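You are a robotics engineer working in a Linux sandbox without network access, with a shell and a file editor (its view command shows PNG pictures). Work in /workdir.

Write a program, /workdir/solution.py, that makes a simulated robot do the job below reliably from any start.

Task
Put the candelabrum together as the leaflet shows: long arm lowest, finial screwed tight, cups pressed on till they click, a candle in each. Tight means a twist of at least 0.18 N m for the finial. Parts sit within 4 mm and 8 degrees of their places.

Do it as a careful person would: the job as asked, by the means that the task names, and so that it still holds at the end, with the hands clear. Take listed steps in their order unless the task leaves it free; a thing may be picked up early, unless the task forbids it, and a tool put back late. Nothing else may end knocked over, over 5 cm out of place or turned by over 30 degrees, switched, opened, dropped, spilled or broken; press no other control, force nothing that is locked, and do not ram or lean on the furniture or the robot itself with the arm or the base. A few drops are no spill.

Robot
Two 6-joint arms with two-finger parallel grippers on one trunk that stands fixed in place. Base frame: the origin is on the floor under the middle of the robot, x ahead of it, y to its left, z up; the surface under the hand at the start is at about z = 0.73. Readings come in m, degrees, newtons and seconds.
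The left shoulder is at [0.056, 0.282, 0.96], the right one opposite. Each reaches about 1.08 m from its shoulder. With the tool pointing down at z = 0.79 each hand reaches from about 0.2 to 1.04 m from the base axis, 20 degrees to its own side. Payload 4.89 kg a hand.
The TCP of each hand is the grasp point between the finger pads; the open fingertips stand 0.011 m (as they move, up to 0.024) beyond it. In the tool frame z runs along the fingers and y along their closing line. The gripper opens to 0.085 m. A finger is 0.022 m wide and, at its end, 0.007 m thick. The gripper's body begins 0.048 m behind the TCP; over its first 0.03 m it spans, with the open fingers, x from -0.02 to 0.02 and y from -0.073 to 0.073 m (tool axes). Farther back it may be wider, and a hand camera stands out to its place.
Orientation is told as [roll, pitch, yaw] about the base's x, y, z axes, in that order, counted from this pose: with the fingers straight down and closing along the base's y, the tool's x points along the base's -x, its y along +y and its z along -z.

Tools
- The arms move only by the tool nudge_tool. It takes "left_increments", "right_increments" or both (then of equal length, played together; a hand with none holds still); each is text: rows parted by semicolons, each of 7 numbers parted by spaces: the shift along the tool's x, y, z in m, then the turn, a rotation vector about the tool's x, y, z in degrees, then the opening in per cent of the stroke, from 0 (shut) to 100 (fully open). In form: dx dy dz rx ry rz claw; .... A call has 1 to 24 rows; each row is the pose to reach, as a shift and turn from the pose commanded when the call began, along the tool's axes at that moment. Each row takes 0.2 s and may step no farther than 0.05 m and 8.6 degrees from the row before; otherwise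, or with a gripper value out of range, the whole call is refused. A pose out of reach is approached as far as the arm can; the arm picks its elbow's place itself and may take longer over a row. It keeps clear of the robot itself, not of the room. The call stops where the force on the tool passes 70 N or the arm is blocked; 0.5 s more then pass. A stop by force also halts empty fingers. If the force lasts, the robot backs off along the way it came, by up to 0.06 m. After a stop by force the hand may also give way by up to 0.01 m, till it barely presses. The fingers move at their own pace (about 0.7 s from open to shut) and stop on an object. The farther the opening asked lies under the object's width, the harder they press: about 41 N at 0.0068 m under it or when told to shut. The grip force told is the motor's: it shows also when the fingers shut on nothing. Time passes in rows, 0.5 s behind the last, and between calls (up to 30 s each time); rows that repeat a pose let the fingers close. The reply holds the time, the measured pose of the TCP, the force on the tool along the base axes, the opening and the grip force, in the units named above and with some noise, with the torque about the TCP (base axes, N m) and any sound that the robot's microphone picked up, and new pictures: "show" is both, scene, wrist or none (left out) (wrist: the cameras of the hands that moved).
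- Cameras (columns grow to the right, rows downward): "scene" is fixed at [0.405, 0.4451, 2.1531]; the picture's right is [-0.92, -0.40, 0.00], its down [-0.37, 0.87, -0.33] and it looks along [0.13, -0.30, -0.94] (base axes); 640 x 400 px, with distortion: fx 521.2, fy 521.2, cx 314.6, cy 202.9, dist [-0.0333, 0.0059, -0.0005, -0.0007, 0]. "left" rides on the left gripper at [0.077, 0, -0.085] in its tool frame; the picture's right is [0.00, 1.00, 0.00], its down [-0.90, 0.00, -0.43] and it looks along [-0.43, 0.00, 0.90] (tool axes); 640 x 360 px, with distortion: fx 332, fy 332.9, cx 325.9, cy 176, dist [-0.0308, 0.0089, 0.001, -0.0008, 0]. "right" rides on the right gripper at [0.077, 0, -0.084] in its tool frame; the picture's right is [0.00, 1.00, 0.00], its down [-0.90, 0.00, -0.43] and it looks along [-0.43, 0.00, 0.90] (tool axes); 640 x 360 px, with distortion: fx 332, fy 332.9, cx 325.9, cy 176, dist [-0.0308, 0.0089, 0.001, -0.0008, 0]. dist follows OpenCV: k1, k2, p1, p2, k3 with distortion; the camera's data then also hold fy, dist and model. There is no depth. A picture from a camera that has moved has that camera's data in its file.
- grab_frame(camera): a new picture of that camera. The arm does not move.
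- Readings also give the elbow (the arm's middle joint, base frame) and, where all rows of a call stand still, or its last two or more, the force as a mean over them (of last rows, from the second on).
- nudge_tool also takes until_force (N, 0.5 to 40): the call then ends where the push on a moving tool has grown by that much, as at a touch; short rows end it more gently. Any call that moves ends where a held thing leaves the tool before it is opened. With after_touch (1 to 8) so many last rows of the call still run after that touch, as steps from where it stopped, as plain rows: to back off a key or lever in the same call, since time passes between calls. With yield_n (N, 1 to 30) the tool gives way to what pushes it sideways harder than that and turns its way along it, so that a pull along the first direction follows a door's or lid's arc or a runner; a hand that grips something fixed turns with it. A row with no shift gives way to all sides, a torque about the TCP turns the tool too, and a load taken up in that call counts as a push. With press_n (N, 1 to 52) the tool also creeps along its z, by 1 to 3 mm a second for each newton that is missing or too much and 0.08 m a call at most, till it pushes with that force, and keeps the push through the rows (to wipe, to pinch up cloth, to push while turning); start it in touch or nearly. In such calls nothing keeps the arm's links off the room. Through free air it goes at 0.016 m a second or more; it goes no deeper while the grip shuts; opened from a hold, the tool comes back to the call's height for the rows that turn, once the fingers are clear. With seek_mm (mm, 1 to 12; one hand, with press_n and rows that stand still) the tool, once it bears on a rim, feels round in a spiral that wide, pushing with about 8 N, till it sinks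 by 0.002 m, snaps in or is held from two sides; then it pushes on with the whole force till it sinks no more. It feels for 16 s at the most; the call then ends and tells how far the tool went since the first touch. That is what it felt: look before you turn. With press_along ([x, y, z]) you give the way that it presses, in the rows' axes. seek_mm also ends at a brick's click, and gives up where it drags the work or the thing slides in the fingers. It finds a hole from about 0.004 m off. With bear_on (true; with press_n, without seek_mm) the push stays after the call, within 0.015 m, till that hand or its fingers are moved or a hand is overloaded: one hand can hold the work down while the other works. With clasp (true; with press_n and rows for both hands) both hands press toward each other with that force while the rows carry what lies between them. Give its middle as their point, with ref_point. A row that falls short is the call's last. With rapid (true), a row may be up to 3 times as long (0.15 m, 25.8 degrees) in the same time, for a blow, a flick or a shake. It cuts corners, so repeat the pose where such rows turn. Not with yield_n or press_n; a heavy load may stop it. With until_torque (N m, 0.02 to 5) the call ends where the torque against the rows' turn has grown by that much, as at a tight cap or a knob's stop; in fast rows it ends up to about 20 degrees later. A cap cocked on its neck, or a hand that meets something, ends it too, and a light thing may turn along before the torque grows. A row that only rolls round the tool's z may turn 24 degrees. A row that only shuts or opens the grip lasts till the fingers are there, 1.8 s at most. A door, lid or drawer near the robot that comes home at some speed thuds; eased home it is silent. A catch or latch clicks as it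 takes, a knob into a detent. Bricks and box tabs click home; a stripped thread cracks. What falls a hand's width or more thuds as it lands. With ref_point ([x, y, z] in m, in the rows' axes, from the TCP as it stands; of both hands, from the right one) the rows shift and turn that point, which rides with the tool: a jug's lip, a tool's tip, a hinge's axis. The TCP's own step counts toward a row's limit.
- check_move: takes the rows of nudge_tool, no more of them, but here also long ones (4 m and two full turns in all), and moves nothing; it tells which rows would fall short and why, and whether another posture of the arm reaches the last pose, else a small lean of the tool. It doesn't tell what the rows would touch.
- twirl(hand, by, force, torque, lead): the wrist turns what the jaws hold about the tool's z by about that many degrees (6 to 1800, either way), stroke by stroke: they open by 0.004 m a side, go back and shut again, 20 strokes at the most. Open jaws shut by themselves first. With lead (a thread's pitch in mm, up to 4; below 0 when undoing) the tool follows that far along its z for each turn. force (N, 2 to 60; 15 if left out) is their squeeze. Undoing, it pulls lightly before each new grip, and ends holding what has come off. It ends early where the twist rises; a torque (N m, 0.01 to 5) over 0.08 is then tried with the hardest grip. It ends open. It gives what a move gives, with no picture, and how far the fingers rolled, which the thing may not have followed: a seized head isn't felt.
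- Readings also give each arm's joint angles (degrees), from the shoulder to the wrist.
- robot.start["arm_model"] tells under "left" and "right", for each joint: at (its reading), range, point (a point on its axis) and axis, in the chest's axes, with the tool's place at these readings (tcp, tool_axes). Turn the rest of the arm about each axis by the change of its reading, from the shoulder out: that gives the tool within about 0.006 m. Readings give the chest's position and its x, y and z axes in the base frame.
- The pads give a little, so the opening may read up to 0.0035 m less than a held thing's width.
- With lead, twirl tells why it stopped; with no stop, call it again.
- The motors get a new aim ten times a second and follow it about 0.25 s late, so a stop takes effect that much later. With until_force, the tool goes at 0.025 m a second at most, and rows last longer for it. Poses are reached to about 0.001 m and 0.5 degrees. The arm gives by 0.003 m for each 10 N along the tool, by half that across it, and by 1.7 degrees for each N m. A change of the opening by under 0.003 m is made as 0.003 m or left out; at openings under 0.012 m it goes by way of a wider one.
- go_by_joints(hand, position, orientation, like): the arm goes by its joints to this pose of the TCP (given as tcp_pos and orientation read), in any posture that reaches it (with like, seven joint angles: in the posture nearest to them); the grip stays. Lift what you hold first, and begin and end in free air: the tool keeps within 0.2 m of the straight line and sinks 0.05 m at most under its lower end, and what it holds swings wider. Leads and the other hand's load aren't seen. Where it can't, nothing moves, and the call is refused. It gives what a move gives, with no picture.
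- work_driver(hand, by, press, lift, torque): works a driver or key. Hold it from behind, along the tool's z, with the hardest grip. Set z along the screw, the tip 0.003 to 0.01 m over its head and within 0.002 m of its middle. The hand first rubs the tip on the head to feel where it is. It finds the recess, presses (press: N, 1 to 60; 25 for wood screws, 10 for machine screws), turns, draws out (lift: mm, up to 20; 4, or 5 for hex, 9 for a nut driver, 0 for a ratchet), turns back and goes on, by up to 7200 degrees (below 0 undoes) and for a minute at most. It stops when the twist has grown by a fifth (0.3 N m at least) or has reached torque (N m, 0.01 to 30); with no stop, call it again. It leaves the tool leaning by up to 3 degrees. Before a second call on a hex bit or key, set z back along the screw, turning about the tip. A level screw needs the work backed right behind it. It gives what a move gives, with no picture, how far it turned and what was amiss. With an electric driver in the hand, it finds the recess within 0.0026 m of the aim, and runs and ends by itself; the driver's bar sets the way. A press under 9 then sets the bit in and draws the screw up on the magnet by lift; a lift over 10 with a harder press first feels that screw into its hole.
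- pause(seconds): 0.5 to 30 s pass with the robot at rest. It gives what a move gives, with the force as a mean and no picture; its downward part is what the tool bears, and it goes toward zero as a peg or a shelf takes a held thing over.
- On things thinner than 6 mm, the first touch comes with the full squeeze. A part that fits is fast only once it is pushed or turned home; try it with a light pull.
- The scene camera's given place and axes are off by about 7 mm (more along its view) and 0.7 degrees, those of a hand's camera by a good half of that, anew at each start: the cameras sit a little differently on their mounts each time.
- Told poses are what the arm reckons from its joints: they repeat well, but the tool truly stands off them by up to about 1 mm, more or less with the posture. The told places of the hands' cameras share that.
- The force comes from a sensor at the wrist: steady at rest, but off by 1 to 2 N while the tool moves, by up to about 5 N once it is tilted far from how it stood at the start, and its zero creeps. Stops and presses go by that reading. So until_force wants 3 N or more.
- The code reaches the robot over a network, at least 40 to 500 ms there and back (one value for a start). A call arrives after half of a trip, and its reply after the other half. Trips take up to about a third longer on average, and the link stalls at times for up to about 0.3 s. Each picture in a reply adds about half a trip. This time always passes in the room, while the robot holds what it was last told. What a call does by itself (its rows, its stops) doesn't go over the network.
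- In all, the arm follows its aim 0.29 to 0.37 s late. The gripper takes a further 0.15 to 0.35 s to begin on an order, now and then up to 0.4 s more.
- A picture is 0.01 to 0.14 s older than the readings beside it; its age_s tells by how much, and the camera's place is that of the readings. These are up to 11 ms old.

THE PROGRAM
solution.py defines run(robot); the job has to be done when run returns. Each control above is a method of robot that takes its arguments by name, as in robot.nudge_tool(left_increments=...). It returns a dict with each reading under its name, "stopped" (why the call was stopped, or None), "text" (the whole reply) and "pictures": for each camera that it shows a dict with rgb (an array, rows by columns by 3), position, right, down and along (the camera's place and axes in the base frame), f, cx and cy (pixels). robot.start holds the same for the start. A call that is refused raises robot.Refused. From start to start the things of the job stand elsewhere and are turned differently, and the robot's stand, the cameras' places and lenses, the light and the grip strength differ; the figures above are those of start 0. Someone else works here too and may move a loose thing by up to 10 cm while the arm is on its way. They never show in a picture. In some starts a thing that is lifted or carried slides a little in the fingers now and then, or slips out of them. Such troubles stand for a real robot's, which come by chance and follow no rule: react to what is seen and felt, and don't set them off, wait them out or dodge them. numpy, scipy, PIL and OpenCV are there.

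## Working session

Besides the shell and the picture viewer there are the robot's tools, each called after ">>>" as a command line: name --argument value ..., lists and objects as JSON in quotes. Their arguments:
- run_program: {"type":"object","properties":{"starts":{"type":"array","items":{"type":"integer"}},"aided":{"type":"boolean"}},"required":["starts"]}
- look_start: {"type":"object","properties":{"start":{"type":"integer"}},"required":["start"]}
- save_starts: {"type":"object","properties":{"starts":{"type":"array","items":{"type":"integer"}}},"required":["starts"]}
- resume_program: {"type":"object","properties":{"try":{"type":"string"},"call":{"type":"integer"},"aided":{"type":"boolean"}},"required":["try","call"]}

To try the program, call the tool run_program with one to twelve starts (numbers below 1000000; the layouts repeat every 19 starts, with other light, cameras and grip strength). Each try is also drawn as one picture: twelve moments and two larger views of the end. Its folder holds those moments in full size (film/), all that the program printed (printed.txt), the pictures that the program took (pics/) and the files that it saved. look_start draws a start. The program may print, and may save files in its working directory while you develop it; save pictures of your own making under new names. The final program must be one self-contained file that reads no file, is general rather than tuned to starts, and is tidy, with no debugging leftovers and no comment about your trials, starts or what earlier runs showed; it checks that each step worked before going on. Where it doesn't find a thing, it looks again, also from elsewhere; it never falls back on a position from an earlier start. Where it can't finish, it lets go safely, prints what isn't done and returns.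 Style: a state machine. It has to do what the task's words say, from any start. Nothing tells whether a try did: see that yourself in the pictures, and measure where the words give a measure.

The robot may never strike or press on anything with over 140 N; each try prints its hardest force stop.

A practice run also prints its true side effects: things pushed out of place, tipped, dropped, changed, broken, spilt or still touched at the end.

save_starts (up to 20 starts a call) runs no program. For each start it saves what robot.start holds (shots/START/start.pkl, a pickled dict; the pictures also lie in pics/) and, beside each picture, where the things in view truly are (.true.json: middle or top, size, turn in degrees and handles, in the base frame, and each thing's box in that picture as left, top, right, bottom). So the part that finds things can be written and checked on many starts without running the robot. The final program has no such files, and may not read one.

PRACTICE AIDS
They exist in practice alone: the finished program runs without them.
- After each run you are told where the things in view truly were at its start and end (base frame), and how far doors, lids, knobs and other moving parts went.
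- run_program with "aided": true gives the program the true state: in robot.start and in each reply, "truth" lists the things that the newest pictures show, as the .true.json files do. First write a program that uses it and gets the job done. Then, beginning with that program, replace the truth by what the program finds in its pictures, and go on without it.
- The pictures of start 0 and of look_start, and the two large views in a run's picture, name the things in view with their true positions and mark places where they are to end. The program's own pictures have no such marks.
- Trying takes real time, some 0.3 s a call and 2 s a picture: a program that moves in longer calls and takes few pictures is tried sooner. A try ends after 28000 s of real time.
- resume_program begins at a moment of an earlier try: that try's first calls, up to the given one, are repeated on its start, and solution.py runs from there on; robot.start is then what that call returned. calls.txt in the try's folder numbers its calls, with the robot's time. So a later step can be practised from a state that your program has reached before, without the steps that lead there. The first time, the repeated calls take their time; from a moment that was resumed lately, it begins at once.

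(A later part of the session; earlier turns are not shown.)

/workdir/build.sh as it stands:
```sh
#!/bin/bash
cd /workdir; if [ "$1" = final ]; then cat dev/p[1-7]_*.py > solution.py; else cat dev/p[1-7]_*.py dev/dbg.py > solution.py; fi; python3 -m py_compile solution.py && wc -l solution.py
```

```bash
cd /workdir && cat dev/p6_plan.py
```

```text
# ---------------------------------------------------------------- the room and the plans

HOVER, SLACK, RELEASE_SLACK, RIM_OPENING, PINCH_CLEARANCE = 0.07, 0.016, 0.012, 0.0185, 0.001
LEANS = (0, 12, -12, 24, -24, 36, -36)
LOWEST_LEAN, HIGHEST_LEAN = -38, 58

Choice = collections.namedtuple("Choice", "cost tool")
Spot = collections.namedtuple("Spot", "point heading")
Transfer = collections.namedtuple("Transfer", "cost hand thing pick opening slanting goal")
cost_of = operator.attrgetter("cost")


def hovering(tool, slanting=False, share=1.0):
    """The pose from which the fingers come to this one: over it, or back along the tool's own axis."""
    return tool.shifted(share * HOVER * (-tool.z if slanting else EZ))


class Seat:
    """The place of a part on another one. Entry is how far over this place the part meets its guide."""

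    def __init__(self, kind, carrier=None, offset=(0, 0, 0), entry=0, yaw=0):
        self.kind, self.carrier, self.entry = kind, carrier, entry * MM
        self.offset = Pose(turn(EZ, yaw), offset)
        self.part = None
        self.fast = kind not in (FINIAL, CUP)

    @property
    def pose(self):
        return self.carrier.part.pose @ self.offset

    @property
    def play(self):
        """How far over its place the part rests till it is screwed or pressed home."""
        return {FINIAL: 7.4 * MM, CUP: 1.4 * MM}.get(self.kind, 0)

    def bears(self, other):
        return other is self or (other.carrier is not None and self.bears(other.carrier))


class Candelabrum:
    """The foot and the seats on it, in stages as the leaflet orders them."""

    def __init__(self):
        self.foot = Seat(FOOT)
        self.arms = [Seat(LONG_ARM, self.foot, EZ * 70 * MM, 40), Seat(SHORT_ARM, self.foot, EZ * 84 * MM, 26, 90)]
        self.finial = Seat(FINIAL, self.foot, EZ * 98 * MM, 12)
        pegs = [(arm, flange) for arm in self.arms for flange in arm.kind.flanges]
        pans = [Seat(PAN, arm, flange, 12) for arm, flange in pegs]
        self.cups = [Seat(CUP, arm, flange + EZ * 2.1 * MM, 10) for arm, flange in pegs]
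        candles = [Seat(CANDLE, cup, EZ * 16 * MM, 20) for cup in self.cups]
        self.stages = [self.arms[:1], self.arms[1:], [self.finial], pans, self.cups, candles]
        self.seats = [seat for stage in self.stages for seat in stage]

    @property
    def parts(self):
        return [seat.part for seat in (self.foot, *self.seats) if seat.part]

    @property
    def missing(self):
        """How many parts of each kind are still to be put on."""
        return collections.Counter(seat.kind for seat in self.seats if not seat.part)

    def parts_on(self, base):
        return [seat.part for seat in self.seats if seat.part and base.bears(seat)]

    def others(self, parts):
        return [part for part in self.parts if part not in parts]

    def mount(self, seat):
        seat.part = Thing(seat.kind, seat.pose.raised(0 if seat.fast else seat.play))

    def unmount(self, base):
        for seat in self.seats:
            if base.bears(seat):
                seat.part, seat.fast = None, seat.kind not in (FINIAL, CUP)

    def displace(self, move):
        for part in self.parts:
            part.pose = move @ part.pose

    def follow(self, views, table, focus=None):
        """Fits what is built so far to the views, most closely round the focus. Returns how well it agrees."""
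        self.displace(Pose(p=EZ * (table - self.foot.part.pose.p[2])))
        fit(self.parts, views, (5, 5, 0.5, 0, 0, 2 if self.arms[0].part else 0), (7, 4, 2.5, 1.5))
        for arm in self.arms:
            group = self.parts_on(arm)
            if group:
                fit(group, views, (0, 0, 0, 0, 0, 2), (4, 2, 1), self.others(group))
        fit(self.parts, views, (1, 1, 0.5, 0, 0, 0), (1.5, 1, 0.7), focus=focus)
        return agreement(self.parts, views)

    def shows(self, seat, views):
        """How well the views show a part on this seat, in its place and upright."""
        expected = seat.part.pose if seat.part else seat.pose.raised(seat.play)
        thing, around = Thing(seat.kind, expected), self.others([seat.part])
        best = clearest(views, thing, 4)
        fit([thing], best, (1, 1, 1, 2, 2, 2), (2.5, 1.5, 1), around)
        in_place = norm(thing.pose.p - expected.p) < 3 * MM and thing.tilt < 7
        return agreement([thing], best, around) if in_place else 0.0


class Room:
    """What is known of the table and of all that stands on it."""

    CENTRE, HALF_SIZE = (0.7, 0.0), (0.45, 0.8)

    def __init__(self):
        self.table = 0.73
        self.candelabrum = Candelabrum()
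        self.loose, self.props = [], []
        self.leaflet = self.clutter = np.zeros((0, 3))
        self.low = np.subtract(self.CENTRE, self.HALF_SIZE)
        self.maps = {name: np.zeros((2, 2), np.float32) for name in ("boards", "to edge", "bare", "covered")}

    def chart(self, top):
        """Maps the boards, and how far each place lies from the table's edge and from anything but bare table."""
        def patches(mask, grain, least, fill=cv2.convexHull):
            mask = cv2.morphologyEx(mask.astype(np.uint8), cv2.MORPH_OPEN, np.ones((grain, grain), np.uint8))
            outlines = cv2.findContours(mask, cv2.RETR_EXTERNAL, cv2.CHAIN_APPROX_SIMPLE)[0]
            filled = np.zeros_like(mask)
            for outline in outlines:
                if cv2.contourArea(outline) * top.CELL ** 2 > least:
                    cv2.fillConvexPoly(filled, fill(outline), 1)
            return filled

        def rectangle(outline):
            return np.round(cv2.boxPoints(cv2.minAreaRect(outline))).astype(np.int32)

        def depth(mask):
            return cv2.distanceTransform(mask.astype(np.uint8), cv2.DIST_L2, 5) * top.CELL

        layer = round(self.table / top.LAYER)
        bare, felt = top.slice("table", layer) > 0.6, top.slice("felt", layer + 2) > 0.5
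        boards = cv2.dilate(patches(felt, 3, 0.01, rectangle), np.ones((5, 5), np.uint8))
        self.maps = {"boards": boards.astype(np.float32), "to edge": depth(patches(bare | (boards > 0), 9, 0.2)),
                     "bare": depth(bare), "covered": depth(~bare & (boards == 0))}

    def note_clutter(self):
        """Takes what covers the table and is no part of the job as a low obstacle."""
        grid = lattice(np.arange(0.3, 1.0, 0.01), np.arange(-0.75, 0.75, 0.01), [self.table + 0.05])
        self.clutter = np.zeros((0, 3))
        unknown = cKDTree(self.obstacles()[:, :2]).query(grid[:, :2])[0] > 0.05
        covered = grid[unknown & (self.read("covered", grid) > 0.012) & (self.read("to edge", grid) > 0.05)]
        if len(covered):
            self.clutter = grid[cKDTree(covered).query(grid)[0] < 0.045]

    def read(self, name, points):
        return sample(self.maps[name], (np.atleast_2d(points)[:, :2] - self.low) / TopView.CELL)

    def floor(self, points):
        return self.table + BOARD_HEIGHT * self.read("boards", points)

    def on_table(self, point):
        return self.read("to edge", point)[0] > 6 * MM

    def ground(self, thing, views):
        """Sets a round part exactly as it must rest on the table, a board or a stand, if the views bear that out."""
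        kind, around = thing.kind, [other for other in self.loose if other is not thing]
        levels = [self.table, self.table + BOARD_HEIGHT] + [self.table + 0.018] * (kind is PAN)
        levels = levels[:1] if self.floor(thing.middle)[0] < self.table + BOARD_HEIGHT / 2 else levels[1:]
        level = min(levels, key=lambda level: abs(thing.bottom - level))
        tilt = min((tilt for tilt, _ in kind.rests), key=lambda tilt: abs(thing.tilt - tilt))
        if kind.round and abs(thing.tilt - tilt) < 12 and abs(thing.bottom - level) < 7 * MM:
            resting = kind.resting(tilt, heading(thing.pose.z), flat(thing.middle) + EZ * level)
            fit([resting], views, (3, 3, 0, 0, 0, 4 * (tilt % 180 > 0)), (3, 2, 1, 0.7), around)
            if agreement([resting], views, around) > agreement([thing], views, around) - 0.1:
                thing.pose = resting.pose

    def obstacles(self, without=None):
        things = (*self.candelabrum.parts, *self.loose, *self.props)
        return np.vstack([self.leaflet, self.clutter, *(thing.cloud for thing in things if thing is not without)])


class Planner:
    """Chooses grips, places and routes that the arms reach and that keep clear of the room."""

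    JOINT_RADIUS = 0.075

    def __init__(self, room, hands, without=None):
        self.room, self.hands = room, hands
        self.points = room.obstacles(without)
        self.picks = {}

    def avoid(self, tool):
        """Takes the other hand, at this pose, as one more obstacle."""
        self.points = np.vstack([self.points, tool(gripper_shape(round(FULL_OPENING / MM)).hull)])

    def footprints(self):
        return cKDTree(self.points[:, :2])

    def vacancy(self, points):
        """How far each point lies within bare table that nothing stands on or over."""
        return np.min([self.room.read("bare", points), self.room.read("to edge", points) - 0.04,
                       self.footprints.query(points[:, :2])[0] - 0.01], axis=0)

    def spots(self, thing):
        """Roomy places on the bare table to set a part down, nearest first."""
        grid = lattice(np.arange(0.44, 0.86, 0.02), np.arange(-0.66, 0.67, 0.02), [self.room.table])
        vacancy = self.vacancy(grid)
        cost = cdist([thing.middle], grid)[0] - 6 * np.minimum(vacancy, max(0.08, thing.kind.radius))
        chosen = []
        for k in np.argsort(cost):
            if vacancy[k] > 0.04 and all(norm(grid[k] - other) > 0.07 for other in chosen):
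                chosen.append(grid[k])
        return chosen

    def headroom(self, hand, tool, opening, load=None):
        """How far the hand and its load stay over the table and the boards, with more to spare farther back."""
        hull = gripper_shape(round(opening / MM)).hull
        points = [tool(hull) + np.outer(0.05 * np.minimum(hull[:, 2], 0), EZ),
                  hand.joints(tool) - self.JOINT_RADIUS * EZ]
        points = np.vstack(points + ([tool(load.cloud)] if load else []))
        return float((points[:, 2] - self.room.floor(points)).min())

    def gap(self, hand, tool, opening, load=None):
        """How far the hand and its load stay from the things, up to 25 mm."""
        gripper, local = gripper_shape(round(opening / MM)), tool.inverse()(self.points)
        near = ((local > gripper.low - 0.025) & (local < gripper.high + 0.025)).all(1)
        gap = gripper.distance(local[near]).min(initial=0.025)
        gap = min(gap, cdist(hand.joints(tool), self.points).min(initial=1) - self.JOINT_RADIUS)
        if load:
            near = cdist([load.middle], local)[0] < load.kind.radius + 0.025
            gap = load.kind.distance(load.pose.inverse()(local[near])).min(initial=gap)
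        return float(gap)

    def crowding(self, hand, tool, opening, width, slanting=False, margin=1.3 * MM):
        """How tight it is for the fingers to come to this pose and shut."""
        if min(self.headroom(hand, tool, opening), self.headroom(hand, tool, width)) < margin - 0.8 * MM:
            return math.inf
        way = [hovering(tool, slanting, share) for share in (0, 0.35, 0.7, 1)]
        cost = 0.0
        for pose in way + [way[-1].raised(rise) for rise in (0.03, 0.06, 0.1) if slanting]:
            gap = self.gap(hand, pose, opening)
            if gap < margin:
                return math.inf
            cost += max(14 * MM - gap, 0) / (3 * MM)
        return cost

    def best(self, hand, tools, opening, width, slanting=False, limit=math.inf):
        """The least awkward and least crowded of these poses, if any costs less than the limit."""
        best = Choice(limit, None)
        strains = [Choice(hand.strain(hovering(tool, slanting)), tool) for tool in tools]
        for strain, tool in sorted(strains, key=cost_of):
            if strain < best.cost and hand.reaches(tool):
                best = min(best, Choice(strain + self.crowding(hand, tool, opening, width, slanting), tool), key=cost_of)
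        return best if best.tool else None

    @staticmethod
    def ways_to_hold(thing, leans):
        """Groups of tool poses that hold a part alike, with their costs and whether they close askew; cheapest first.

        A low part may also be pinched with the very edge of the fingertips just over what it lies on."""
        kind, pose = thing.kind, thing.pose
        if not kind.round:
            down, closings = -pose.z, [(0, [pose.y, -pose.y])]
        elif abs(thing.tilt - 90) > 65:
            down = -pose.z * np.sign(pose.z[2])
            closings = [(0, [unit(cross(down, toward(angle))) for angle in range(0, 360, 15)])]
        else:
            down = -EZ
            closings = [(skew, [toward(heading(pose.z) + side + skew)]) for side in (-90, 90) for skew in (0, 20, -20)]
        floor = (thing.cloud @ down).max()
        centres = [pose([0, 0, height]) for height in dict.fromkeys(kind.holds[:, 0])]
        pinches = [centre + down * (floor - centre @ down - PINCH_CLEARANCE) for centre in centres
                   if kind.round and floor - centre @ down < 0.012]
        ways = []
        for lean, (skew, group) in itertools.product(leans, closings):
            axes = [np.column_stack([cross(y, down), y, down]) @ turn(EY, lean) for y in group]
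            holds = [(pose([0, 0, height]), EZ * (fingertip(kind.width) - depth)) for height, depth in kind.holds]
            holds += [(point, fingertip_edge(kind.width, lean)) for point in pinches]
            for rank, (on_part, on_tool) in enumerate(holds):
                tools = [Pose(R, on_part - R @ on_tool) for R in axes]
                ways.append((abs(lean) / 10 + 1.5 * rank + abs(skew) / 2, skew != 0, tools))
        return sorted(ways, key=operator.itemgetter(0))

    @staticmethod
    def hampers(load):
        """Whether a part that is held so touches the gripper's body or blinds its camera."""
        behind = load.cloud[load.cloud[:, 2] < -0.04]
        return len(behind) > 0 and (gripper_shape(round(load.kind.width / MM)).distance(behind).min() < 3 * MM
                                    or cdist([CAMERA_IN_TOOL.p], behind).min() < 0.03)

    def pick(self, hand, thing, tools, askew):
        """The best way for a hand to come to one of these poses at a part, as a transfer with no goal yet; or None."""
        width = thing.kind.width
        manners = [(0, SLACK + 4 * MM, False)] if askew else [(0, SLACK, False), (2, SLACK / 2, False)]
        if not thing.upright and tools[0].z[2] > -0.95:
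            manners.append((6, manners[0][1], True))
        best = Transfer(math.inf, *[None] * 6)
        for extra, slack, slanting in manners:
            choice = self.best(hand, tools, width + slack, width, slanting, best.cost - extra)
            if choice:
                best = Transfer(choice.cost + extra, hand, thing, choice.tool, width + slack, slanting, None)
        return best if best.hand else None

    def on_rim(self, hand, cup):
        """The best tool pose that has the lowest edge of the fingertips across the middle of a cup's rim; or None."""
        rim = cup.pose(EZ * CUP.hull[:, 2].max())
        for lean in LEANS[:5]:
            edge = fingertip_edge(RIM_OPENING, lean)
            tools = [Pose(R, rim - R @ edge) for R in (tool_axes(yaw, lean) for yaw in range(0, 360, 15))]
            choice = self.best(hand, tools, RIM_OPENING, RIM_OPENING)
            if choice:
                return Choice(choice.cost + abs(lean) / 2, choice.tool)
        return None

    def place(self, hand, load, goal, limit=math.inf):
        """The best tool pose that has a held part on a seat or a spot."""
        kind, cost = load.kind, 0.0
        if isinstance(goal, Seat):
            tools = [goal.pose.raised(goal.play) @ Pose(turn(EZ, spin)) @ load.pose.inverse()
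                     for spin in range(0, 360, 15 if kind.round else 180)]
        else:
            ideal = math.degrees(math.atan2(load.pose.z[0], -load.pose.z[2]))
            if goal.heading is None:
                yaws, spare = range(0, 360, 15), kind.rights
            else:
                yaws, spare = [goal.heading + 180 * (ideal > 0)], 25
                ideal -= math.copysign(90, ideal)
            lean = min(max(ideal, LOWEST_LEAN), HIGHEST_LEAN)
            if abs(lean - ideal) > spare:
                return None
            cost = abs(lean) / 10 + abs(lean - ideal) / 2
            resting = Thing(kind, Pose(tool_axes(0, lean)) @ load.pose)
            fingers = gripper_shape(round(kind.width / MM)).hull @ tool_axes(0, lean)[2]
            height = np.clip(1.5 * MM - fingers.min(), -resting.bottom, 4 * MM - resting.bottom)
            tool = Pose(tool_axes(0, lean), EZ * height - flat(resting.middle))
            tools = [Pose(turn(EZ, yaw), goal.point) @ tool for yaw in yaws]
            if kind.radius > 0.04:
                tools = [tool for tool in tools if self.vacancy(tool(load.cloud[::10])).min() > 5 * MM]
        choice = self.best(hand, tools, kind.width + RELEASE_SLACK, kind.width, limit=limit - cost)
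        return choice and Choice(choice.cost + cost, choice.tool)

    def transfer(self, thing, goal=None, leans=None):
        """The best way to take a part straight to a seat or a spot, or just to get hold of it; or None."""
        best = Transfer(math.inf, *[None] * 6)
        ways = self.ways_to_hold(thing, leans or (LEANS if thing.upright else (*LEANS, 48, HIGHEST_LEAN)))
        for (number, (cost, askew, tools)), hand in itertools.product(enumerate(ways), self.hands):
            if cost >= best.cost:
                break
            key = thing, number, hand
            if not self.picks.get(key, True) or not any(map(hand.reaches, tools)):
                continue
            load = thing.held_by(tools[0])
            place = self.place(hand, load, goal, best.cost - cost) if goal else Choice(0, None)
            if place and key not in self.picks:
                self.picks[key] = None if self.hampers(load) else self.pick(hand, thing, tools, askew)
            pick = place and self.picks[key]
            if pick:
                best = min(best, pick._replace(cost=cost + pick.cost + place.cost, goal=goal), key=cost_of)
        return best if best.hand else None

    def staging(self, thing, seat):
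        """A transfer that brings a part nearer to its seat: it is stood up, put within reach or laid ready."""
        kind, options, further = thing.kind, [], []
        for point in self.spots(thing) if self.transfer(thing) else ():
            onward = seat and self.transfer(Thing(kind, Pose(p=point)), seat)
            further.append((onward.cost if onward else 12, point))
            stand = (onward or not thing.upright) and self.transfer(thing, Spot(point, None))
            if stand:
                options.append(stand._replace(cost=stand.cost + further[-1][0]))
            if len(options) > 3:
                break
        if not thing.upright and kind.can_lie and min(map(cost_of, options), default=math.inf) > 18:
            for cost, point in further:
                lays = self.layings(thing, point)
                options += [lay._replace(cost=lay.cost + cost + 4) for lay in lays]
                if lays and sum(option.goal.heading is not None for option in options) > 2:
                    break
        return min(options, key=cost_of, default=None)

    def layings(self, thing, point):
        """The best transfer, if any, that lays a part at a point so that it can be stood up there."""
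        ready = []
        for angle in range(0, 360, 30):
            stand = self.transfer(thing.kind.resting(90, angle, point), Spot(point, None))
            if stand:
                ready.append((stand.cost, angle))
        for cost, angle in sorted(ready):
            lay = self.transfer(thing, Spot(point, angle))
            if lay:
                return [lay._replace(cost=lay.cost + cost)]
        return []

    def route(self, hand, goal):
        """Waypoints that take a hand to the goal, as low as is safe and clear of everything; or None."""
        start, held = hand.aim, (hand.width, hand.load)
        least_gap = min(0.02, *(self.gap(hand, pose, *held) for pose in (start, goal))) - 3 * MM
        least_headroom = min(0.02, *(self.headroom(hand, pose, *held) for pose in (start, goal))) - 3 * MM

        def over(pose, height):
            pose = pose.raised(height - pose.p[2])
            for _ in range(15):
                pose = pose if hand.reaches(pose) else pose.shifted(0.01 * unit(flat(hand.base - pose.p)))
            return pose

        def nearer(pose, by):
            return pose.shifted(-EX * np.clip(pose.p[0] - 0.42, 0, by))

        def clear(waypoints):
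            poses = (pose for a, b in zip([start, *waypoints], waypoints) for pose in hand.line(a, b, 0.02))
            return all((hand.reaches(pose) or norm(pose.p - start.p) < 0.03)
                       and self.headroom(hand, pose, *held) > least_headroom
                       and self.gap(hand, pose, *held) > least_gap for pose in poses)

        if norm(flat(goal.p - start.p)) < 0.07 and norm(start.step_to(goal)[3:]) < 0.6 and clear([goal]):
            return [goal]
        height = max(pose.p[2] + max(0.12 - self.headroom(hand, pose, *held), 0) for pose in (start, goal))
        for rise, pull in sorted(itertools.product(np.arange(0, 0.25, 0.04), (0, 0.08, 0.16, 0.3)), key=sum):
            first, last = over(start, height + rise), over(goal, height + rise)
            waypoints = [first, nearer(first, pull), nearer(last, pull), last, goal]
            if clear(waypoints):
                return waypoints
        return None
```

```bash
cd /workdir && ls runs/024_start310; tail -40 runs/024_start310/log.txt | cut -c1-200; cat summ.sh
```

```text
calls.txt
film.png
log.txt
printed.txt
solution.py
views0.pkl
views1.pkl
views2.pkl
views3.pkl
   shows cup on 0.82 
   shows cup EMPTY 0.29 
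   shows cup on 0.88 
   shows cup on 0.78 
   shows candle EMPTY 0.04 
   shows candle EMPTY 0.08 
   shows candle EMPTY 0.06 
   v235 seen cup 0.74 [682.2 -217.6 752.8] tilt 90 err [0.2 -0.5 0.8] tilt 90/90 -> err [0.2 -0.6 0.8] tilt 90/90
   v219 seen candle 0.71 [702.3 -375.4 788.1] tilt 0 err [0.4 -0.5 -0.0] tilt 1/0 -> err [0.3 -0.4 0.1] tilt 0/0
   v223 seen candle 0.68 [588.2 -380.3 788.1] tilt 0 err [0.2 -0.3 0.7] tilt 0/0 -> err [0.2 -0.3 0.1] tilt 0/0
   v225 seen candle 0.67 [645.4 -377.9 788.1] tilt 0 err [0.3 0.2 -0.1] tilt 0/0 -> err [0.4 0.1 0.1] tilt 0/0
   v219 seen candle 0.64 [759.4 -372.9 788.1] tilt 0 err [0.4 0.1 -2.6] tilt 1/0 -> err [0.4 0.1 0.1] tilt 0/0
   found [('cup', 0.74, 90), ('candle', 0.71, 0), ('candle', 0.68, 0), ('candle', 0.67, 0), ('candle', 0.64, 0)] table 0.7304 [674.1 -110.1 730.4]
!! TROUBLE #1248 v242 CHOOSE no cup can be got at
RECOVER #1248 t=2045 cpu=688
SURVEY #1248 t=2045 cpu=688
   v247 follow 0.73 moved [0.7 -0.0 0.2] err [0.4 -0.9 0.6] tilt 0/0 yaw 0.0  yaw -0.5  yaw -0.0
   v263 follow 0.73 moved [-0.3 -0.1 -0.0] err [0.2 -1.0 0.5] tilt 0/0 yaw 0.1  yaw -0.4  yaw -0.0
   shows long arm on 0.69 
   shows short arm on 0.71 
   shows finial on 0.77 
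   shows drip pan on 0.76 
   shows drip pan on 0.81 
   shows drip pan on 0.74 
   shows drip pan on 0.78 
   shows cup on 0.81 
   shows cup EMPTY 0.28 
   shows cup on 0.88 
   shows cup on 0.76 
   shows candle EMPTY 0.04 
   shows candle EMPTY 0.06 
   shows candle EMPTY 0.06 
   v249 seen cup 0.78 [682.3 -217.5 752.8] tilt 90 err [0.2 -0.6 1.0] tilt 90/90 -> err [0.3 -0.5 0.8] tilt 90/90
   v247 seen candle 0.72 [702.3 -375.4 788.1] tilt 0 err [0.3 -0.5 0.0] tilt 0/0 -> err [0.3 -0.4 0.1] tilt 0/0
   v247 seen candle 0.71 [588.4 -380.2 788.1] tilt 0 err [0.4 -0.1 0.1] tilt 0/0 -> err [0.4 -0.2 0.1] tilt 0/0
   v246 seen candle 0.70 [759.2 -372.9 788.1] tilt 0 err [0.2 0.2 0.4] tilt 0/0 -> err [0.2 0.1 0.1] tilt 0/0
   v247 seen candle 0.68 [645.4 -377.8 788.1] tilt 0 err [0.5 0.2 -0.1] tilt 0/0 -> err [0.4 0.2 0.1] tilt 0/0
   found [('cup', 0.78, 90), ('candle', 0.72, 0), ('candle', 0.71, 0), ('candle', 0.7, 0), ('candle', 0.68, 0)] table 0.7304 [674.2 -110.0 730.5]
!! TROUBLE #1328 v264 CHOOSE no cup can be got at
FINISH #1328 t=2192 cpu=882
#!/bin/bash
for d in /workdir/runs/$1*; do echo "$(basename $d): plans $(grep -c ^PLAN $d/log.txt) $(grep -E '^[A-Z]+ #' $d/log.txt | tail -1) | $(tail -1 $d/printed.txt | cut -c1-150)"; grep TROUBLE $d/log.txt | cut -c1-130 | head -${2:-6}; done
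```

```bash
cd /workdir && grep -nE "^(SURVEY|RECOVER|!!|PLAN)" runs/024_start310/log.txt | cut -c1-160; sed -n 1070,1080p runs/024_start310/calls.txt | cut -c1-150
```

```text
1:SURVEY #0 t=0 cpu=0
2:!! TROUBLE #102 v28 SURVEY the pictures of the foot do not agree
3:RECOVER #102 t=137 cpu=4
4:SURVEY #105 t=142 cpu=4
21:PLAN long arm tilt 1 left cost 5.8 [756.6 192.4 764.0] yaw 79 lean -0 -> seat [673.5 -109.7 800.4]
35:PLAN short arm tilt 1 left cost 8.8 [670.5 271.1 764.2] yaw -86 lean 0 -> seat [673.1 -110.1 814.9]
49:PLAN finial tilt 90 right cost 26.8 [569.2 -322.8 764.8] yaw 48 lean 12 -> ('[560.0 -500.0 730.4]', 270)
58:PLAN finial tilt 90 right cost 12.6 [560.1 -508.8 753.3] yaw -90 lean 58 -> ('[560.0 -500.0 730.4]', None)
67:PLAN finial tilt 0 right cost 1.3 [560.4 -499.9 758.0] yaw -30 lean 0 -> seat [673.4 -110.3 829.0]
90:PLAN drip pan tilt 0 right cost 1.3 [598.5 142.8 764.0] yaw 45 lean 0 -> seat [742.6 -189.4 834.5]
106:PLAN drip pan tilt 0 left cost 1.4 [611.6 340.2 764.0] yaw 45 lean 0 -> seat [725.2 -64.1 858.6]
120:PLAN drip pan tilt 0 right cost 1.3 [602.7 208.5 764.0] yaw 45 lean 0 -> seat [623.7 -155.5 858.8]
134:PLAN drip pan tilt 0 left cost 1.2 [607.3 274.3 764.0] yaw -30 lean 0 -> seat [605.0 -31.3 834.1]
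141:!! TROUBLE #665 v124 CARRY the drip pan slipped out of the left hand
142:RECOVER #665 t=1135 cpu=50
143:SURVEY #668 t=1139 cpu=50
167:PLAN drip pan tilt 0 left cost 5.4 [581.1 232.4 761.0] yaw -75 lean 0 -> seat [604.4 -31.7 834.0]
181:PLAN cup tilt 90 right cost 14.6 [856.0 -191.5 758.2] yaw 106 lean -36 -> ('[760.0 -480.0 730.4]', None)
190:PLAN cup tilt 0 right cost 1.3 [759.5 -479.9 770.0] yaw -15 lean 0 -> seat [743.6 -189.3 835.7]
204:PLAN cup tilt 90 right cost 12.6 [577.9 -249.6 766.2] yaw 6 lean -36 -> ('[600.0 -500.0 730.4]', None)
213:PLAN cup tilt 0 right cost 1.2 [600.2 -499.7 770.0] yaw -30 lean 0 -> seat [725.2 -64.4 860.9]
227:PLAN cup tilt 90 right cost 21.1 [769.7 -335.2 764.4] yaw 74 lean 0 -> ('[800.0 -480.0 730.4]', 180)
236:PLAN cup tilt 90 right cost 13.0 [780.2 -479.8 757.7] yaw -0 lean -36 -> ('[740.0 -520.0 730.4]', None)
245:PLAN cup tilt 0 right cost 1.2 [740.0 -519.8 770.0] yaw -15 lean 0 -> seat [624.3 -155.1 860.9]
260:!! TROUBLE #1075 v194 CHOOSE no cup can be got at
261:RECOVER #1075 t=1731 cpu=269
262:SURVEY #1078 t=1766 cpu=269
285:!! TROUBLE #1163 v218 CHOOSE no cup can be got at
286:RECOVER #1163 t=1892 cpu=474
287:SURVEY #1163 t=1892 cpu=474
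310:!! TROUBLE #1248 v242 CHOOSE no cup can be got at
311:RECOVER #1248 t=2045 cpu=688
312:SURVEY #1248 t=2045 cpu=688
335:!! TROUBLE #1328 v264 CHOOSE no cup can be got at
1070 1724.5 s nudge_tool
1071 1726.3 s nudge_tool
1072 1728.1 s nudge_tool
1073 1730.1 s nudge_tool
1074 1731.4 s pause
1075 1731.6 s grab_frame
1076 1762.7 s nudge_tool
1077 1764.1 s nudge_tool
1078 1766.3 s nudge_tool
1079 1767.9 s nudge_tool
1080 1771.1 s nudge_tool
```

```bash
cd /workdir && cat > dev/e16.py <<'EOF'

DROPS = {'candle': [0.3, 0, 0, 0, 0.15]}
EOF
./build.sh; python3 mkresume.py 024_start310 1075 >> solution.py; cat dev/e16.py >> solution.py; python3 -m py_compile solution.py
```

```text
2129 solution.py
```

>>> resume_program --try "024_start310" --call 1075 --aided true

```text
start 310: the program ran to its end; ended at 3578 s after 1155 calls; force stops 0; side effects: none; picture: runs/025_start310/film.png
truly, at the start (base frame, m): candelabrum foot middle [0.66, -0.038, 0.785], turned 132.0 degrees; long arm middle [0.757, 0.193, 0.761], turned 79.0 degrees; short arm middle [0.671, 0.272, 0.766], turned -86.0 degrees; drip pan middle [0.611, 0.341, 0.751], turned -94.0 degrees; dinner candle middle [0.588, -0.38, 0.788], turned -88.0 degrees; drip pan middle [0.607, 0.275, 0.751], turned -94.0 degrees; dinner candle middle [0.645, -0.378, 0.788], turned -88.0 degrees; drip pan middle [0.603, 0.209, 0.751], turned -94.0 degrees; dinner candle middle [0.702, -0.375, 0.788], turned -88.0 degrees; drip pan middle [0.598, 0.143, 0.751], turned -94.0 degrees; dinner candle middle [0.759, -0.373, 0.788], turned -88.0 degrees; finial middle [0.563, -0.328, 0.751], turned -43.0 degrees; candle cup middle [0.597, -0.247, 0.752], turned -85.0 degrees; candle cup middle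 [0.682, -0.217, 0.752], turned -109.0 degrees; candle cup middle [0.851, -0.172, 0.744], turned 16.0 degrees; candle cup middle [0.772, -0.325, 0.752], turned -16.0 degrees
truly, at the end (base frame, m): candelabrum foot middle [0.674, -0.109, 0.785], turned 132.0 degrees; long arm middle [0.674, -0.11, 0.823], turned -48.0 degrees; short arm middle [0.674, -0.11, 0.842], turned 42.0 degrees; drip pan middle [0.725, -0.064, 0.861], turned -159.0 degrees; dinner candle middle [0.671, -0.366, 0.747], turned 17.0 degrees; drip pan middle [0.604, -0.031, 0.837], turned -36.0 degrees; dinner candle middle [0.744, -0.188, 0.902], turned -31.0 degrees; drip pan middle [0.624, -0.155, 0.861], turned -121.0 degrees; dinner candle middle [0.725, -0.064, 0.926], turned -60.0 degrees; drip pan middle [0.744, -0.188, 0.837], turned -135.0 degrees; dinner candle middle [0.624, -0.155, 0.926], turned -68.0 degrees; finial middle [0.674, -0.109, 0.848], turned 137.0 degrees; candle cup middle [0.725, -0.064, 0.878], turned -125.0 degrees; candle cup middle [0.604, -0.032, 0.854], turned 176.0 degrees; candle cup middle [0.744, -0.188, 0.854], turned -123.0 degrees; candle cup middle [0.624, -0.155, 0.878], turned -132.0 degrees
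Trouble in the step 'take it and lift it': the cup slipped out of the right hand.
Trouble in the step 'bring it over its goal': the candle slipped out of the right hand.
Trouble in the step 'take it and lift it': the candle slipped out of the right hand.
Trouble in the step 'bring it over its goal': the candle slipped out of the right hand.
Trouble in the step 'decide on the next step': no candle can be got at.
Trouble in the step 'decide on the next step': no candle can be got at.
Trouble in the step 'decide on the next step': no candle can be got at.
Trouble in the step 'decide on the next step': no candle can be got at.
Not done: 1 x candle not put on.
```

```bash
cd /workdir; grep -vE "shows|follow|press " runs/025_start310/log.txt | cut -c1-170 | head -230
```

```text
SURVEY #0 t=1732 cpu=2
   v1 seen candle 0.73 [702.0 -375.5 788.1] tilt 0 err [0.0 -0.6 0.2] tilt 0/0 -> err [0.0 -0.5 0.1] tilt 0/0
   v0 seen candle 0.73 [588.3 -380.4 788.1] tilt 0 err [0.3 -0.4 0.5] tilt 0/0 -> err [0.3 -0.4 0.1] tilt 0/0
   v1 seen cup 0.68 [682.4 -217.8 752.8] tilt 90 err [1.5 -0.1 -0.5] tilt 94/90 -> err [0.4 -0.8 0.8] tilt 90/90
   v0 seen candle 0.64 [645.2 -377.9 788.1] tilt 0 err [0.2 0.1 0.1] tilt 0/0 -> err [0.2 0.1 0.1] tilt 0/0
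   v7 seen candle 0.64 [758.9 -372.9 788.1] tilt 0 err [-0.2 0.0 -0.8] tilt 0/0 -> err [-0.1 0.1 0.1] tilt 0/0
   found [('candle', 0.73, 0), ('candle', 0.73, 0), ('cup', 0.68, 90), ('candle', 0.64, 0), ('candle', 0.64, 0)] table 0.7304 [674.2 -110.0 730.4]
PLAN cup tilt 90 right cost 41.7 [673.0 -214.3 771.9] yaw -1 lean 0  askew -> ('[680.0 -500.0 730.4]', 270)
APPROACH #85 t=1858 cpu=51
   v25 seen cup 0.72 [682.4 -217.2 752.8] tilt 90 err [0.5 -0.3 0.8] tilt 91/90 -> err [0.4 -0.2 0.8] tilt 90/90
   v26 load same 0.00 score 0.77 moved [0.2 0.3 -0.1] 0.1 deg err [-0.2 -0.5 0.9] tilt 90/89
CARRY #106 t=1919 cpu=52
   v27 load same 0.98 score 0.77 moved [0.0 0.0 0.0] 0.0 deg err [-0.2 0.6 0.7] tilt 90/89
SET_DOWN #111 t=1927 cpu=52
   v28 load same 0.89 score 0.77 moved [0.0 0.0 0.0] 0.0 deg err [-0.2 0.2 0.5] tilt 90/89
   touch above goal 8.0 lat [-0.1 0.0] [-0.2, 0.3, 0.7]
PLAN cup tilt 90 right cost 12.7 [680.0 -524.0 753.6] yaw -90 lean 58   -> ('[620.0 -540.0 730.4]', None)
APPROACH #122 t=1942 cpu=53
   v30 seen cup 0.77 [680.5 -500.7 744.8] tilt 90 err [0.5 -0.3 -0.4] tilt 91/90 -> err [0.5 -0.7 0.8] tilt 90/90
   v31 load same 0.00 score 0.80 moved [0.0 0.1 0.2] 0.1 deg err [0.1 -0.5 0.7] tilt 90/90
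   >> #142 nudge_tool ['stopped in row 3 (right hand): the held thing left the tool; the commanded pose is now the measured one']
!! TROUBLE #142 v32 GRASP the cup slipped out of the right hand
RECOVER #142 t=1974 cpu=54
SURVEY #145 t=1978 cpu=54
   v32 seen cup 0.86 [630.2 -485.4 744.9] tilt 72 err [0.3 -0.4 0.6] tilt 72/71 -> err [0.2 -0.4 0.9] tilt 72/71
   v33 seen candle 0.72 [702.4 -375.3 788.1] tilt 0 err [0.5 -0.5 0.2] tilt 1/0 -> err [0.4 -0.3 0.1] tilt 0/0
   v39 seen candle 0.68 [645.3 -377.9 788.1] tilt 0 err [0.3 0.2 0.3] tilt 0/0 -> err [0.3 0.1 0.1] tilt 0/0
   v37 seen candle 0.67 [588.4 -380.2 788.1] tilt 0 err [0.5 -0.2 0.5] tilt 0/0 -> err [0.4 -0.2 0.1] tilt 0/0
   v33 seen candle 0.64 [759.5 -372.8 788.1] tilt 0 err [0.4 0.3 -1.4] tilt 1/0 -> err [0.5 0.2 0.1] tilt 0/0
   found [('cup', 0.86, 72), ('candle', 0.72, 0), ('candle', 0.68, 0), ('candle', 0.67, 0), ('candle', 0.64, 0)] table 0.7304 [674.3 -110.0 730.4]
PLAN cup tilt 72 right cost 9.4 [615.1 -491.5 757.3] yaw 22 lean -36   -> ('[560.0 -560.0 730.4]', None)
APPROACH #230 t=2110 cpu=76
   v57 seen cup 0.76 [629.9 -485.1 744.9] tilt 72 err [-0.7 -0.2 1.3] tilt 71/71 -> err [-0.1 -0.1 0.9] tilt 72/71
   v58 load same 0.00 score 0.84 moved [0.3 -0.0 -0.2] 0.0 deg err [0.4 0.1 0.9] tilt 72/72
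CARRY #248 t=2147 cpu=77
   v59 load same 1.00 score 0.84 moved [0.0 0.0 0.0] 0.0 deg err [0.5 0.4 0.8] tilt 72/72
SET_DOWN #253 t=2156 cpu=77
   v60 load same 0.99 score 0.84 moved [0.0 0.0 0.0] 0.0 deg err [0.9 -0.9 0.5] tilt 0/1
   touch above goal 7.6 lat [-0.2 -0.0] [1.4, 1.0, -0.2]
PLAN cup tilt 0 right cost 1.1 [559.9 -560.0 770.0] yaw -30 lean 0   -> seat [604.5 -31.5 836.5]
APPROACH #261 t=2168 cpu=77
   v62 seen cup 0.74 [559.8 -559.6 748.4] tilt 0 err [-0.3 -0.6 0.8] tilt 0/0 -> err [-0.2 -0.6 0.4] tilt 0/0
   v63 load same 0.00 score 0.83 moved [-0.0 0.2 -0.3] 0.0 deg err [-0.2 -0.6 0.7] tilt 0/0
CARRY #279 t=2192 cpu=78
   v64 load same 0.97 score 0.83 moved [0.0 0.0 0.0] 0.0 deg err [0.3 0.7 1.2] tilt 0/0
INSERT #284 t=2201 cpu=78
   v65 load same 0.94 score 0.83 moved [0.0 0.0 0.0] 0.0 deg err [0.5 -0.1 0.5] tilt 0/0
   v66 load same 0.94 score 0.83 moved [0.0 0.0 0.0] 0.0 deg err [0.4 0.5 0.7] tilt 0/0
   touch above goal 5.5 lat [-0.5 -0.0] [-1.0, 0.2, 0.4]
PRESS #304 t=2225 cpu=80
   touch above goal 7.2 lat [-0.0 -0.3] [0.3, 0.4, 1.7]
   touch above goal 5.9 lat [-0.6 -0.2] [0.2, 0.5, -0.3]
   >> #348 nudge_tool ['heard: snap']
   >> #355 nudge_tool ['heard: snap']
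PRESS #371 t=2330 cpu=82
   touch above goal 5.9 lat [-0.6 -0.1] [0.1, 0.0, 0.3]
   >> #396 nudge_tool ['heard: snap']
PRESS #403 t=2372 cpu=82
   touch above goal 6.7 lat [0.4 -0.6] [0.2, 0.3, 0.9]
   >> #425 nudge_tool ['heard: snap']
PLAN candle tilt 0 right cost 1.1 [588.4 -380.2 817.5] yaw -15 lean 0   -> seat [745.0 -187.5 852.3]
APPROACH #432 t=2411 cpu=83
   v73 seen candle 0.67 [588.1 -380.1 788.1] tilt 0 err [0.3 -0.2 -1.3] tilt 1/0 -> err [0.1 -0.1 0.1] tilt 0/0
   v74 load same 0.00 score 0.56 moved [-0.1 -0.1 -0.4] 0.2 deg err [0.1 -0.1 0.5] tilt 0/0
CARRY #452 t=2439 cpu=84
   v75 load same 0.94 score 0.56 moved [0.0 0.0 0.0] 0.0 deg err [-0.2 -0.2 0.0] tilt 0/0
   FORCED DROP at [626.6 -331.9 971.4]
   >> #457 nudge_tool ['heard: thud']
!! TROUBLE #457 v76 CARRY the candle slipped out of the right hand
RECOVER #457 t=2445 cpu=84
SURVEY #460 t=2450 cpu=84
   v81 seen candle 0.90 [701.7 -333.8 748.6] tilt 90 err [1.5 -0.1 0.6] tilt 92/91 -> err [0.7 0.2 0.6] tilt 90/91
   v80 seen candle 0.70 [758.9 -372.8 788.1] tilt 0 err [-0.1 0.3 0.4] tilt 0/0 -> err [-0.1 0.2 0.1] tilt 0/0
   v81 seen candle 0.68 [702.0 -375.2 788.1] tilt 0 err [0.0 -0.5 -0.1] tilt 1/0 -> err [0.0 -0.2 0.1] tilt 0/0
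   v81 seen candle 0.66 [645.1 -377.8 788.1] tilt 0 err [0.5 -0.4 0.4] tilt 2/0 -> err [0.1 0.2 0.1] tilt 0/0
   found [('candle', 0.9, 90), ('candle', 0.7, 0), ('candle', 0.68, 0), ('candle', 0.66, 0)] table 0.7304 [674.3 -110.1 730.5]
PLAN candle tilt 0 right cost 1.3 [645.1 -377.8 817.5] yaw -15 lean 0   -> seat [744.2 -188.4 852.6]
APPROACH #540 t=2569 cpu=103
   v99 seen candle 0.68 [645.0 -377.6 788.1] tilt 0 err [-0.3 0.6 -0.2] tilt 1/0 -> err [-0.0 0.4 0.1] tilt 0/0
   v100 load same 0.00 score 0.54 moved [-0.1 0.0 -0.3] 0.1 deg err [0.0 0.3 0.4] tilt 0/0
CARRY #558 t=2606 cpu=104
   v101 load same 0.87 score 0.54 moved [0.0 0.0 0.0] 0.0 deg err [-0.1 0.3 0.1] tilt 0/0
INSERT #562 t=2612 cpu=104
   v102 load same 0.74 score 0.54 moved [0.0 0.0 0.0] 0.0 deg err [-0.0 -0.6 0.2] tilt 0/0
   v103 load same 0.75 score 0.54 moved [0.0 0.0 0.0] 0.0 deg err [0.2 0.2 0.6] tilt 0/0
   touch above goal 5.1 lat [-0.0 -0.2] [0.7, 0.0, 0.7]
PLAN candle tilt 0 right cost 1.3 [702.0 -375.2 817.5] yaw -15 lean 0   -> seat [725.2 -64.6 876.6]
APPROACH #582 t=2638 cpu=107
   v106 seen candle 0.75 [702.1 -375.4 788.1] tilt 0 err [0.2 -0.4 -0.7] tilt 1/0 -> err [0.1 -0.4 0.1] tilt 0/0
   v107 load same 0.00 score 0.53 moved [0.2 0.0 0.1] 0.0 deg err [-0.1 0.0 0.1] tilt 0/1
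CARRY #606 t=2671 cpu=108
   v108 load same 0.73 score 0.53 moved [0.0 0.0 0.0] 0.0 deg err [0.5 0.0 0.5] tilt 0/1
INSERT #611 t=2679 cpu=108
   v109 load same 0.82 score 0.53 moved [0.0 0.0 0.0] 0.0 deg err [0.5 -0.6 -0.1] tilt 0/0
   v110 load same 0.84 score 0.53 moved [0.0 0.0 0.0] 0.0 deg err [0.9 -0.4 -0.2] tilt 0/1
   touch above goal 4.9 lat [0.1 -0.2] [1.0, -1.0, 0.8]
PLAN candle tilt 0 right cost 1.2 [758.9 -372.8 817.5] yaw 0 lean 0   -> seat [624.4 -155.3 876.6]
APPROACH #631 t=2705 cpu=110
   v113 seen candle 0.71 [759.0 -372.9 788.1] tilt 0 err [0.3 0.1 -1.4] tilt 1/0 -> err [0.0 0.1 0.1] tilt 0/0
   v114 load same 0.00 score 0.46 moved [0.3 0.1 0.1] 0.0 deg err [-0.2 0.3 0.0] tilt 0/0
CARRY #655 t=2737 cpu=111
   v115 load same 0.93 score 0.46 moved [0.0 0.0 0.0] 0.0 deg err [0.1 -0.3 0.5] tilt 0/0
INSERT #659 t=2743 cpu=111
   v116 load same 0.91 score 0.46 moved [0.0 0.0 0.0] 0.0 deg err [0.1 0.4 0.4] tilt 0/0
   v117 load same 0.67 score 0.46 moved [0.0 0.0 0.0] 0.0 deg err [0.4 -0.1 -0.3] tilt 0/1
   touch above goal 5.4 lat [-0.1 0.6] [0.9, -0.2, 0.0]
PLAN candle tilt 90 right cost 28.1 [691.2 -328.6 765.7] yaw -26 lean 0   -> ('[620.0 -500.0 730.4]', 270)
APPROACH #678 t=2768 cpu=125
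   v120 seen candle 0.85 [701.7 -333.4 748.6] tilt 90 err [3.0 -1.5 -1.1] tilt 92/91 -> err [0.7 -0.4 0.6] tilt 90/91
   v121 load same 0.00 score 0.63 moved [-0.1 0.1 0.4] 0.2 deg err [0.7 0.3 0.2] tilt 90/91
   >> #698 nudge_tool ['stopped in row 5 (right hand): the held thing left the tool; the commanded pose is now the measured one']
!! TROUBLE #698 v122 GRASP the candle slipped out of the right hand
RECOVER #698 t=2806 cpu=126
SURVEY #701 t=2811 cpu=126
   v127 seen candle 0.89 [700.4 -333.5 748.6] tilt 90 err [0.8 -0.6 0.6] tilt 91/91 -> err [0.4 -0.5 0.6] tilt 90/91
   found [('candle', 0.89, 90)] table 0.7304 [674.3 -110.0 730.6]
PLAN candle tilt 90 right cost 25.3 [695.0 -330.7 765.1] yaw 153 lean -36   -> ('[620.0 -500.0 730.4]', None)
APPROACH #786 t=2941 cpu=157
   v147 seen candle 0.90 [702.0 -334.2 748.6] tilt 90 err [2.8 -1.5 -0.4] tilt 92/91 -> err [2.0 -1.2 0.6] tilt 90/91
   v148 load same 0.00 score 0.41 moved [0.1 0.1 0.1] 0.1 deg err [1.7 -1.7 0.4] tilt 90/91
CARRY #810 t=2996 cpu=158
   v149 load same 0.98 score 0.41 moved [0.0 0.0 0.0] 0.0 deg err [1.5 -0.9 0.3] tilt 90/91
   FORCED DROP at [687.3 -364.4 878.8]
!! TROUBLE #815 v150 CARRY the candle slipped out of the right hand
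RECOVER #815 t=3002 cpu=158
SURVEY #818 t=3007 cpu=158
   v157 seen candle 0.77 [671.3 -366.5 748.6] tilt 90 err [0.4 -0.6 1.5] tilt 92/91 -> err [0.3 -0.5 1.6] tilt 90/91
   found [('candle', 0.77, 90)] table 0.7304 [674.3 -110.1 730.5]
!! TROUBLE #903 v174 CHOOSE no candle can be got at
RECOVER #903 t=3137 cpu=179
SURVEY #903 t=3137 cpu=179
   v179 seen candle 0.79 [671.1 -366.5 748.6] tilt 90 err [0.5 -0.4 0.7] tilt 92/91 -> err [0.1 -0.5 1.6] tilt 90/91
   found [('candle', 0.79, 90)] table 0.7304 [674.3 -110.1 730.7]
!! TROUBLE #983 v196 CHOOSE no candle can be got at
RECOVER #983 t=3271 cpu=201
SURVEY #983 t=3271 cpu=201
   v203 seen candle 0.78 [671.3 -366.8 748.6] tilt 90 err [0.5 -0.9 1.3] tilt 93/91 -> err [0.3 -0.8 1.6] tilt 90/91
   found [('candle', 0.78, 90)] table 0.7304 [674.4 -110.1 730.6]
!! TROUBLE #1068 v220 CHOOSE no candle can be got at
RECOVER #1068 t=3414 cpu=225
SURVEY #1068 t=3414 cpu=225
   v227 seen candle 0.79 [671.4 -366.5 748.6] tilt 90 err [0.6 -0.4 0.8] tilt 92/91 -> err [0.4 -0.5 1.6] tilt 90/91
   found [('candle', 0.79, 90)] table 0.7304 [674.3 -109.9 730.5]
!! TROUBLE #1153 v244 CHOOSE no candle can be got at
FINISH #1153 t=3559 cpu=250
```

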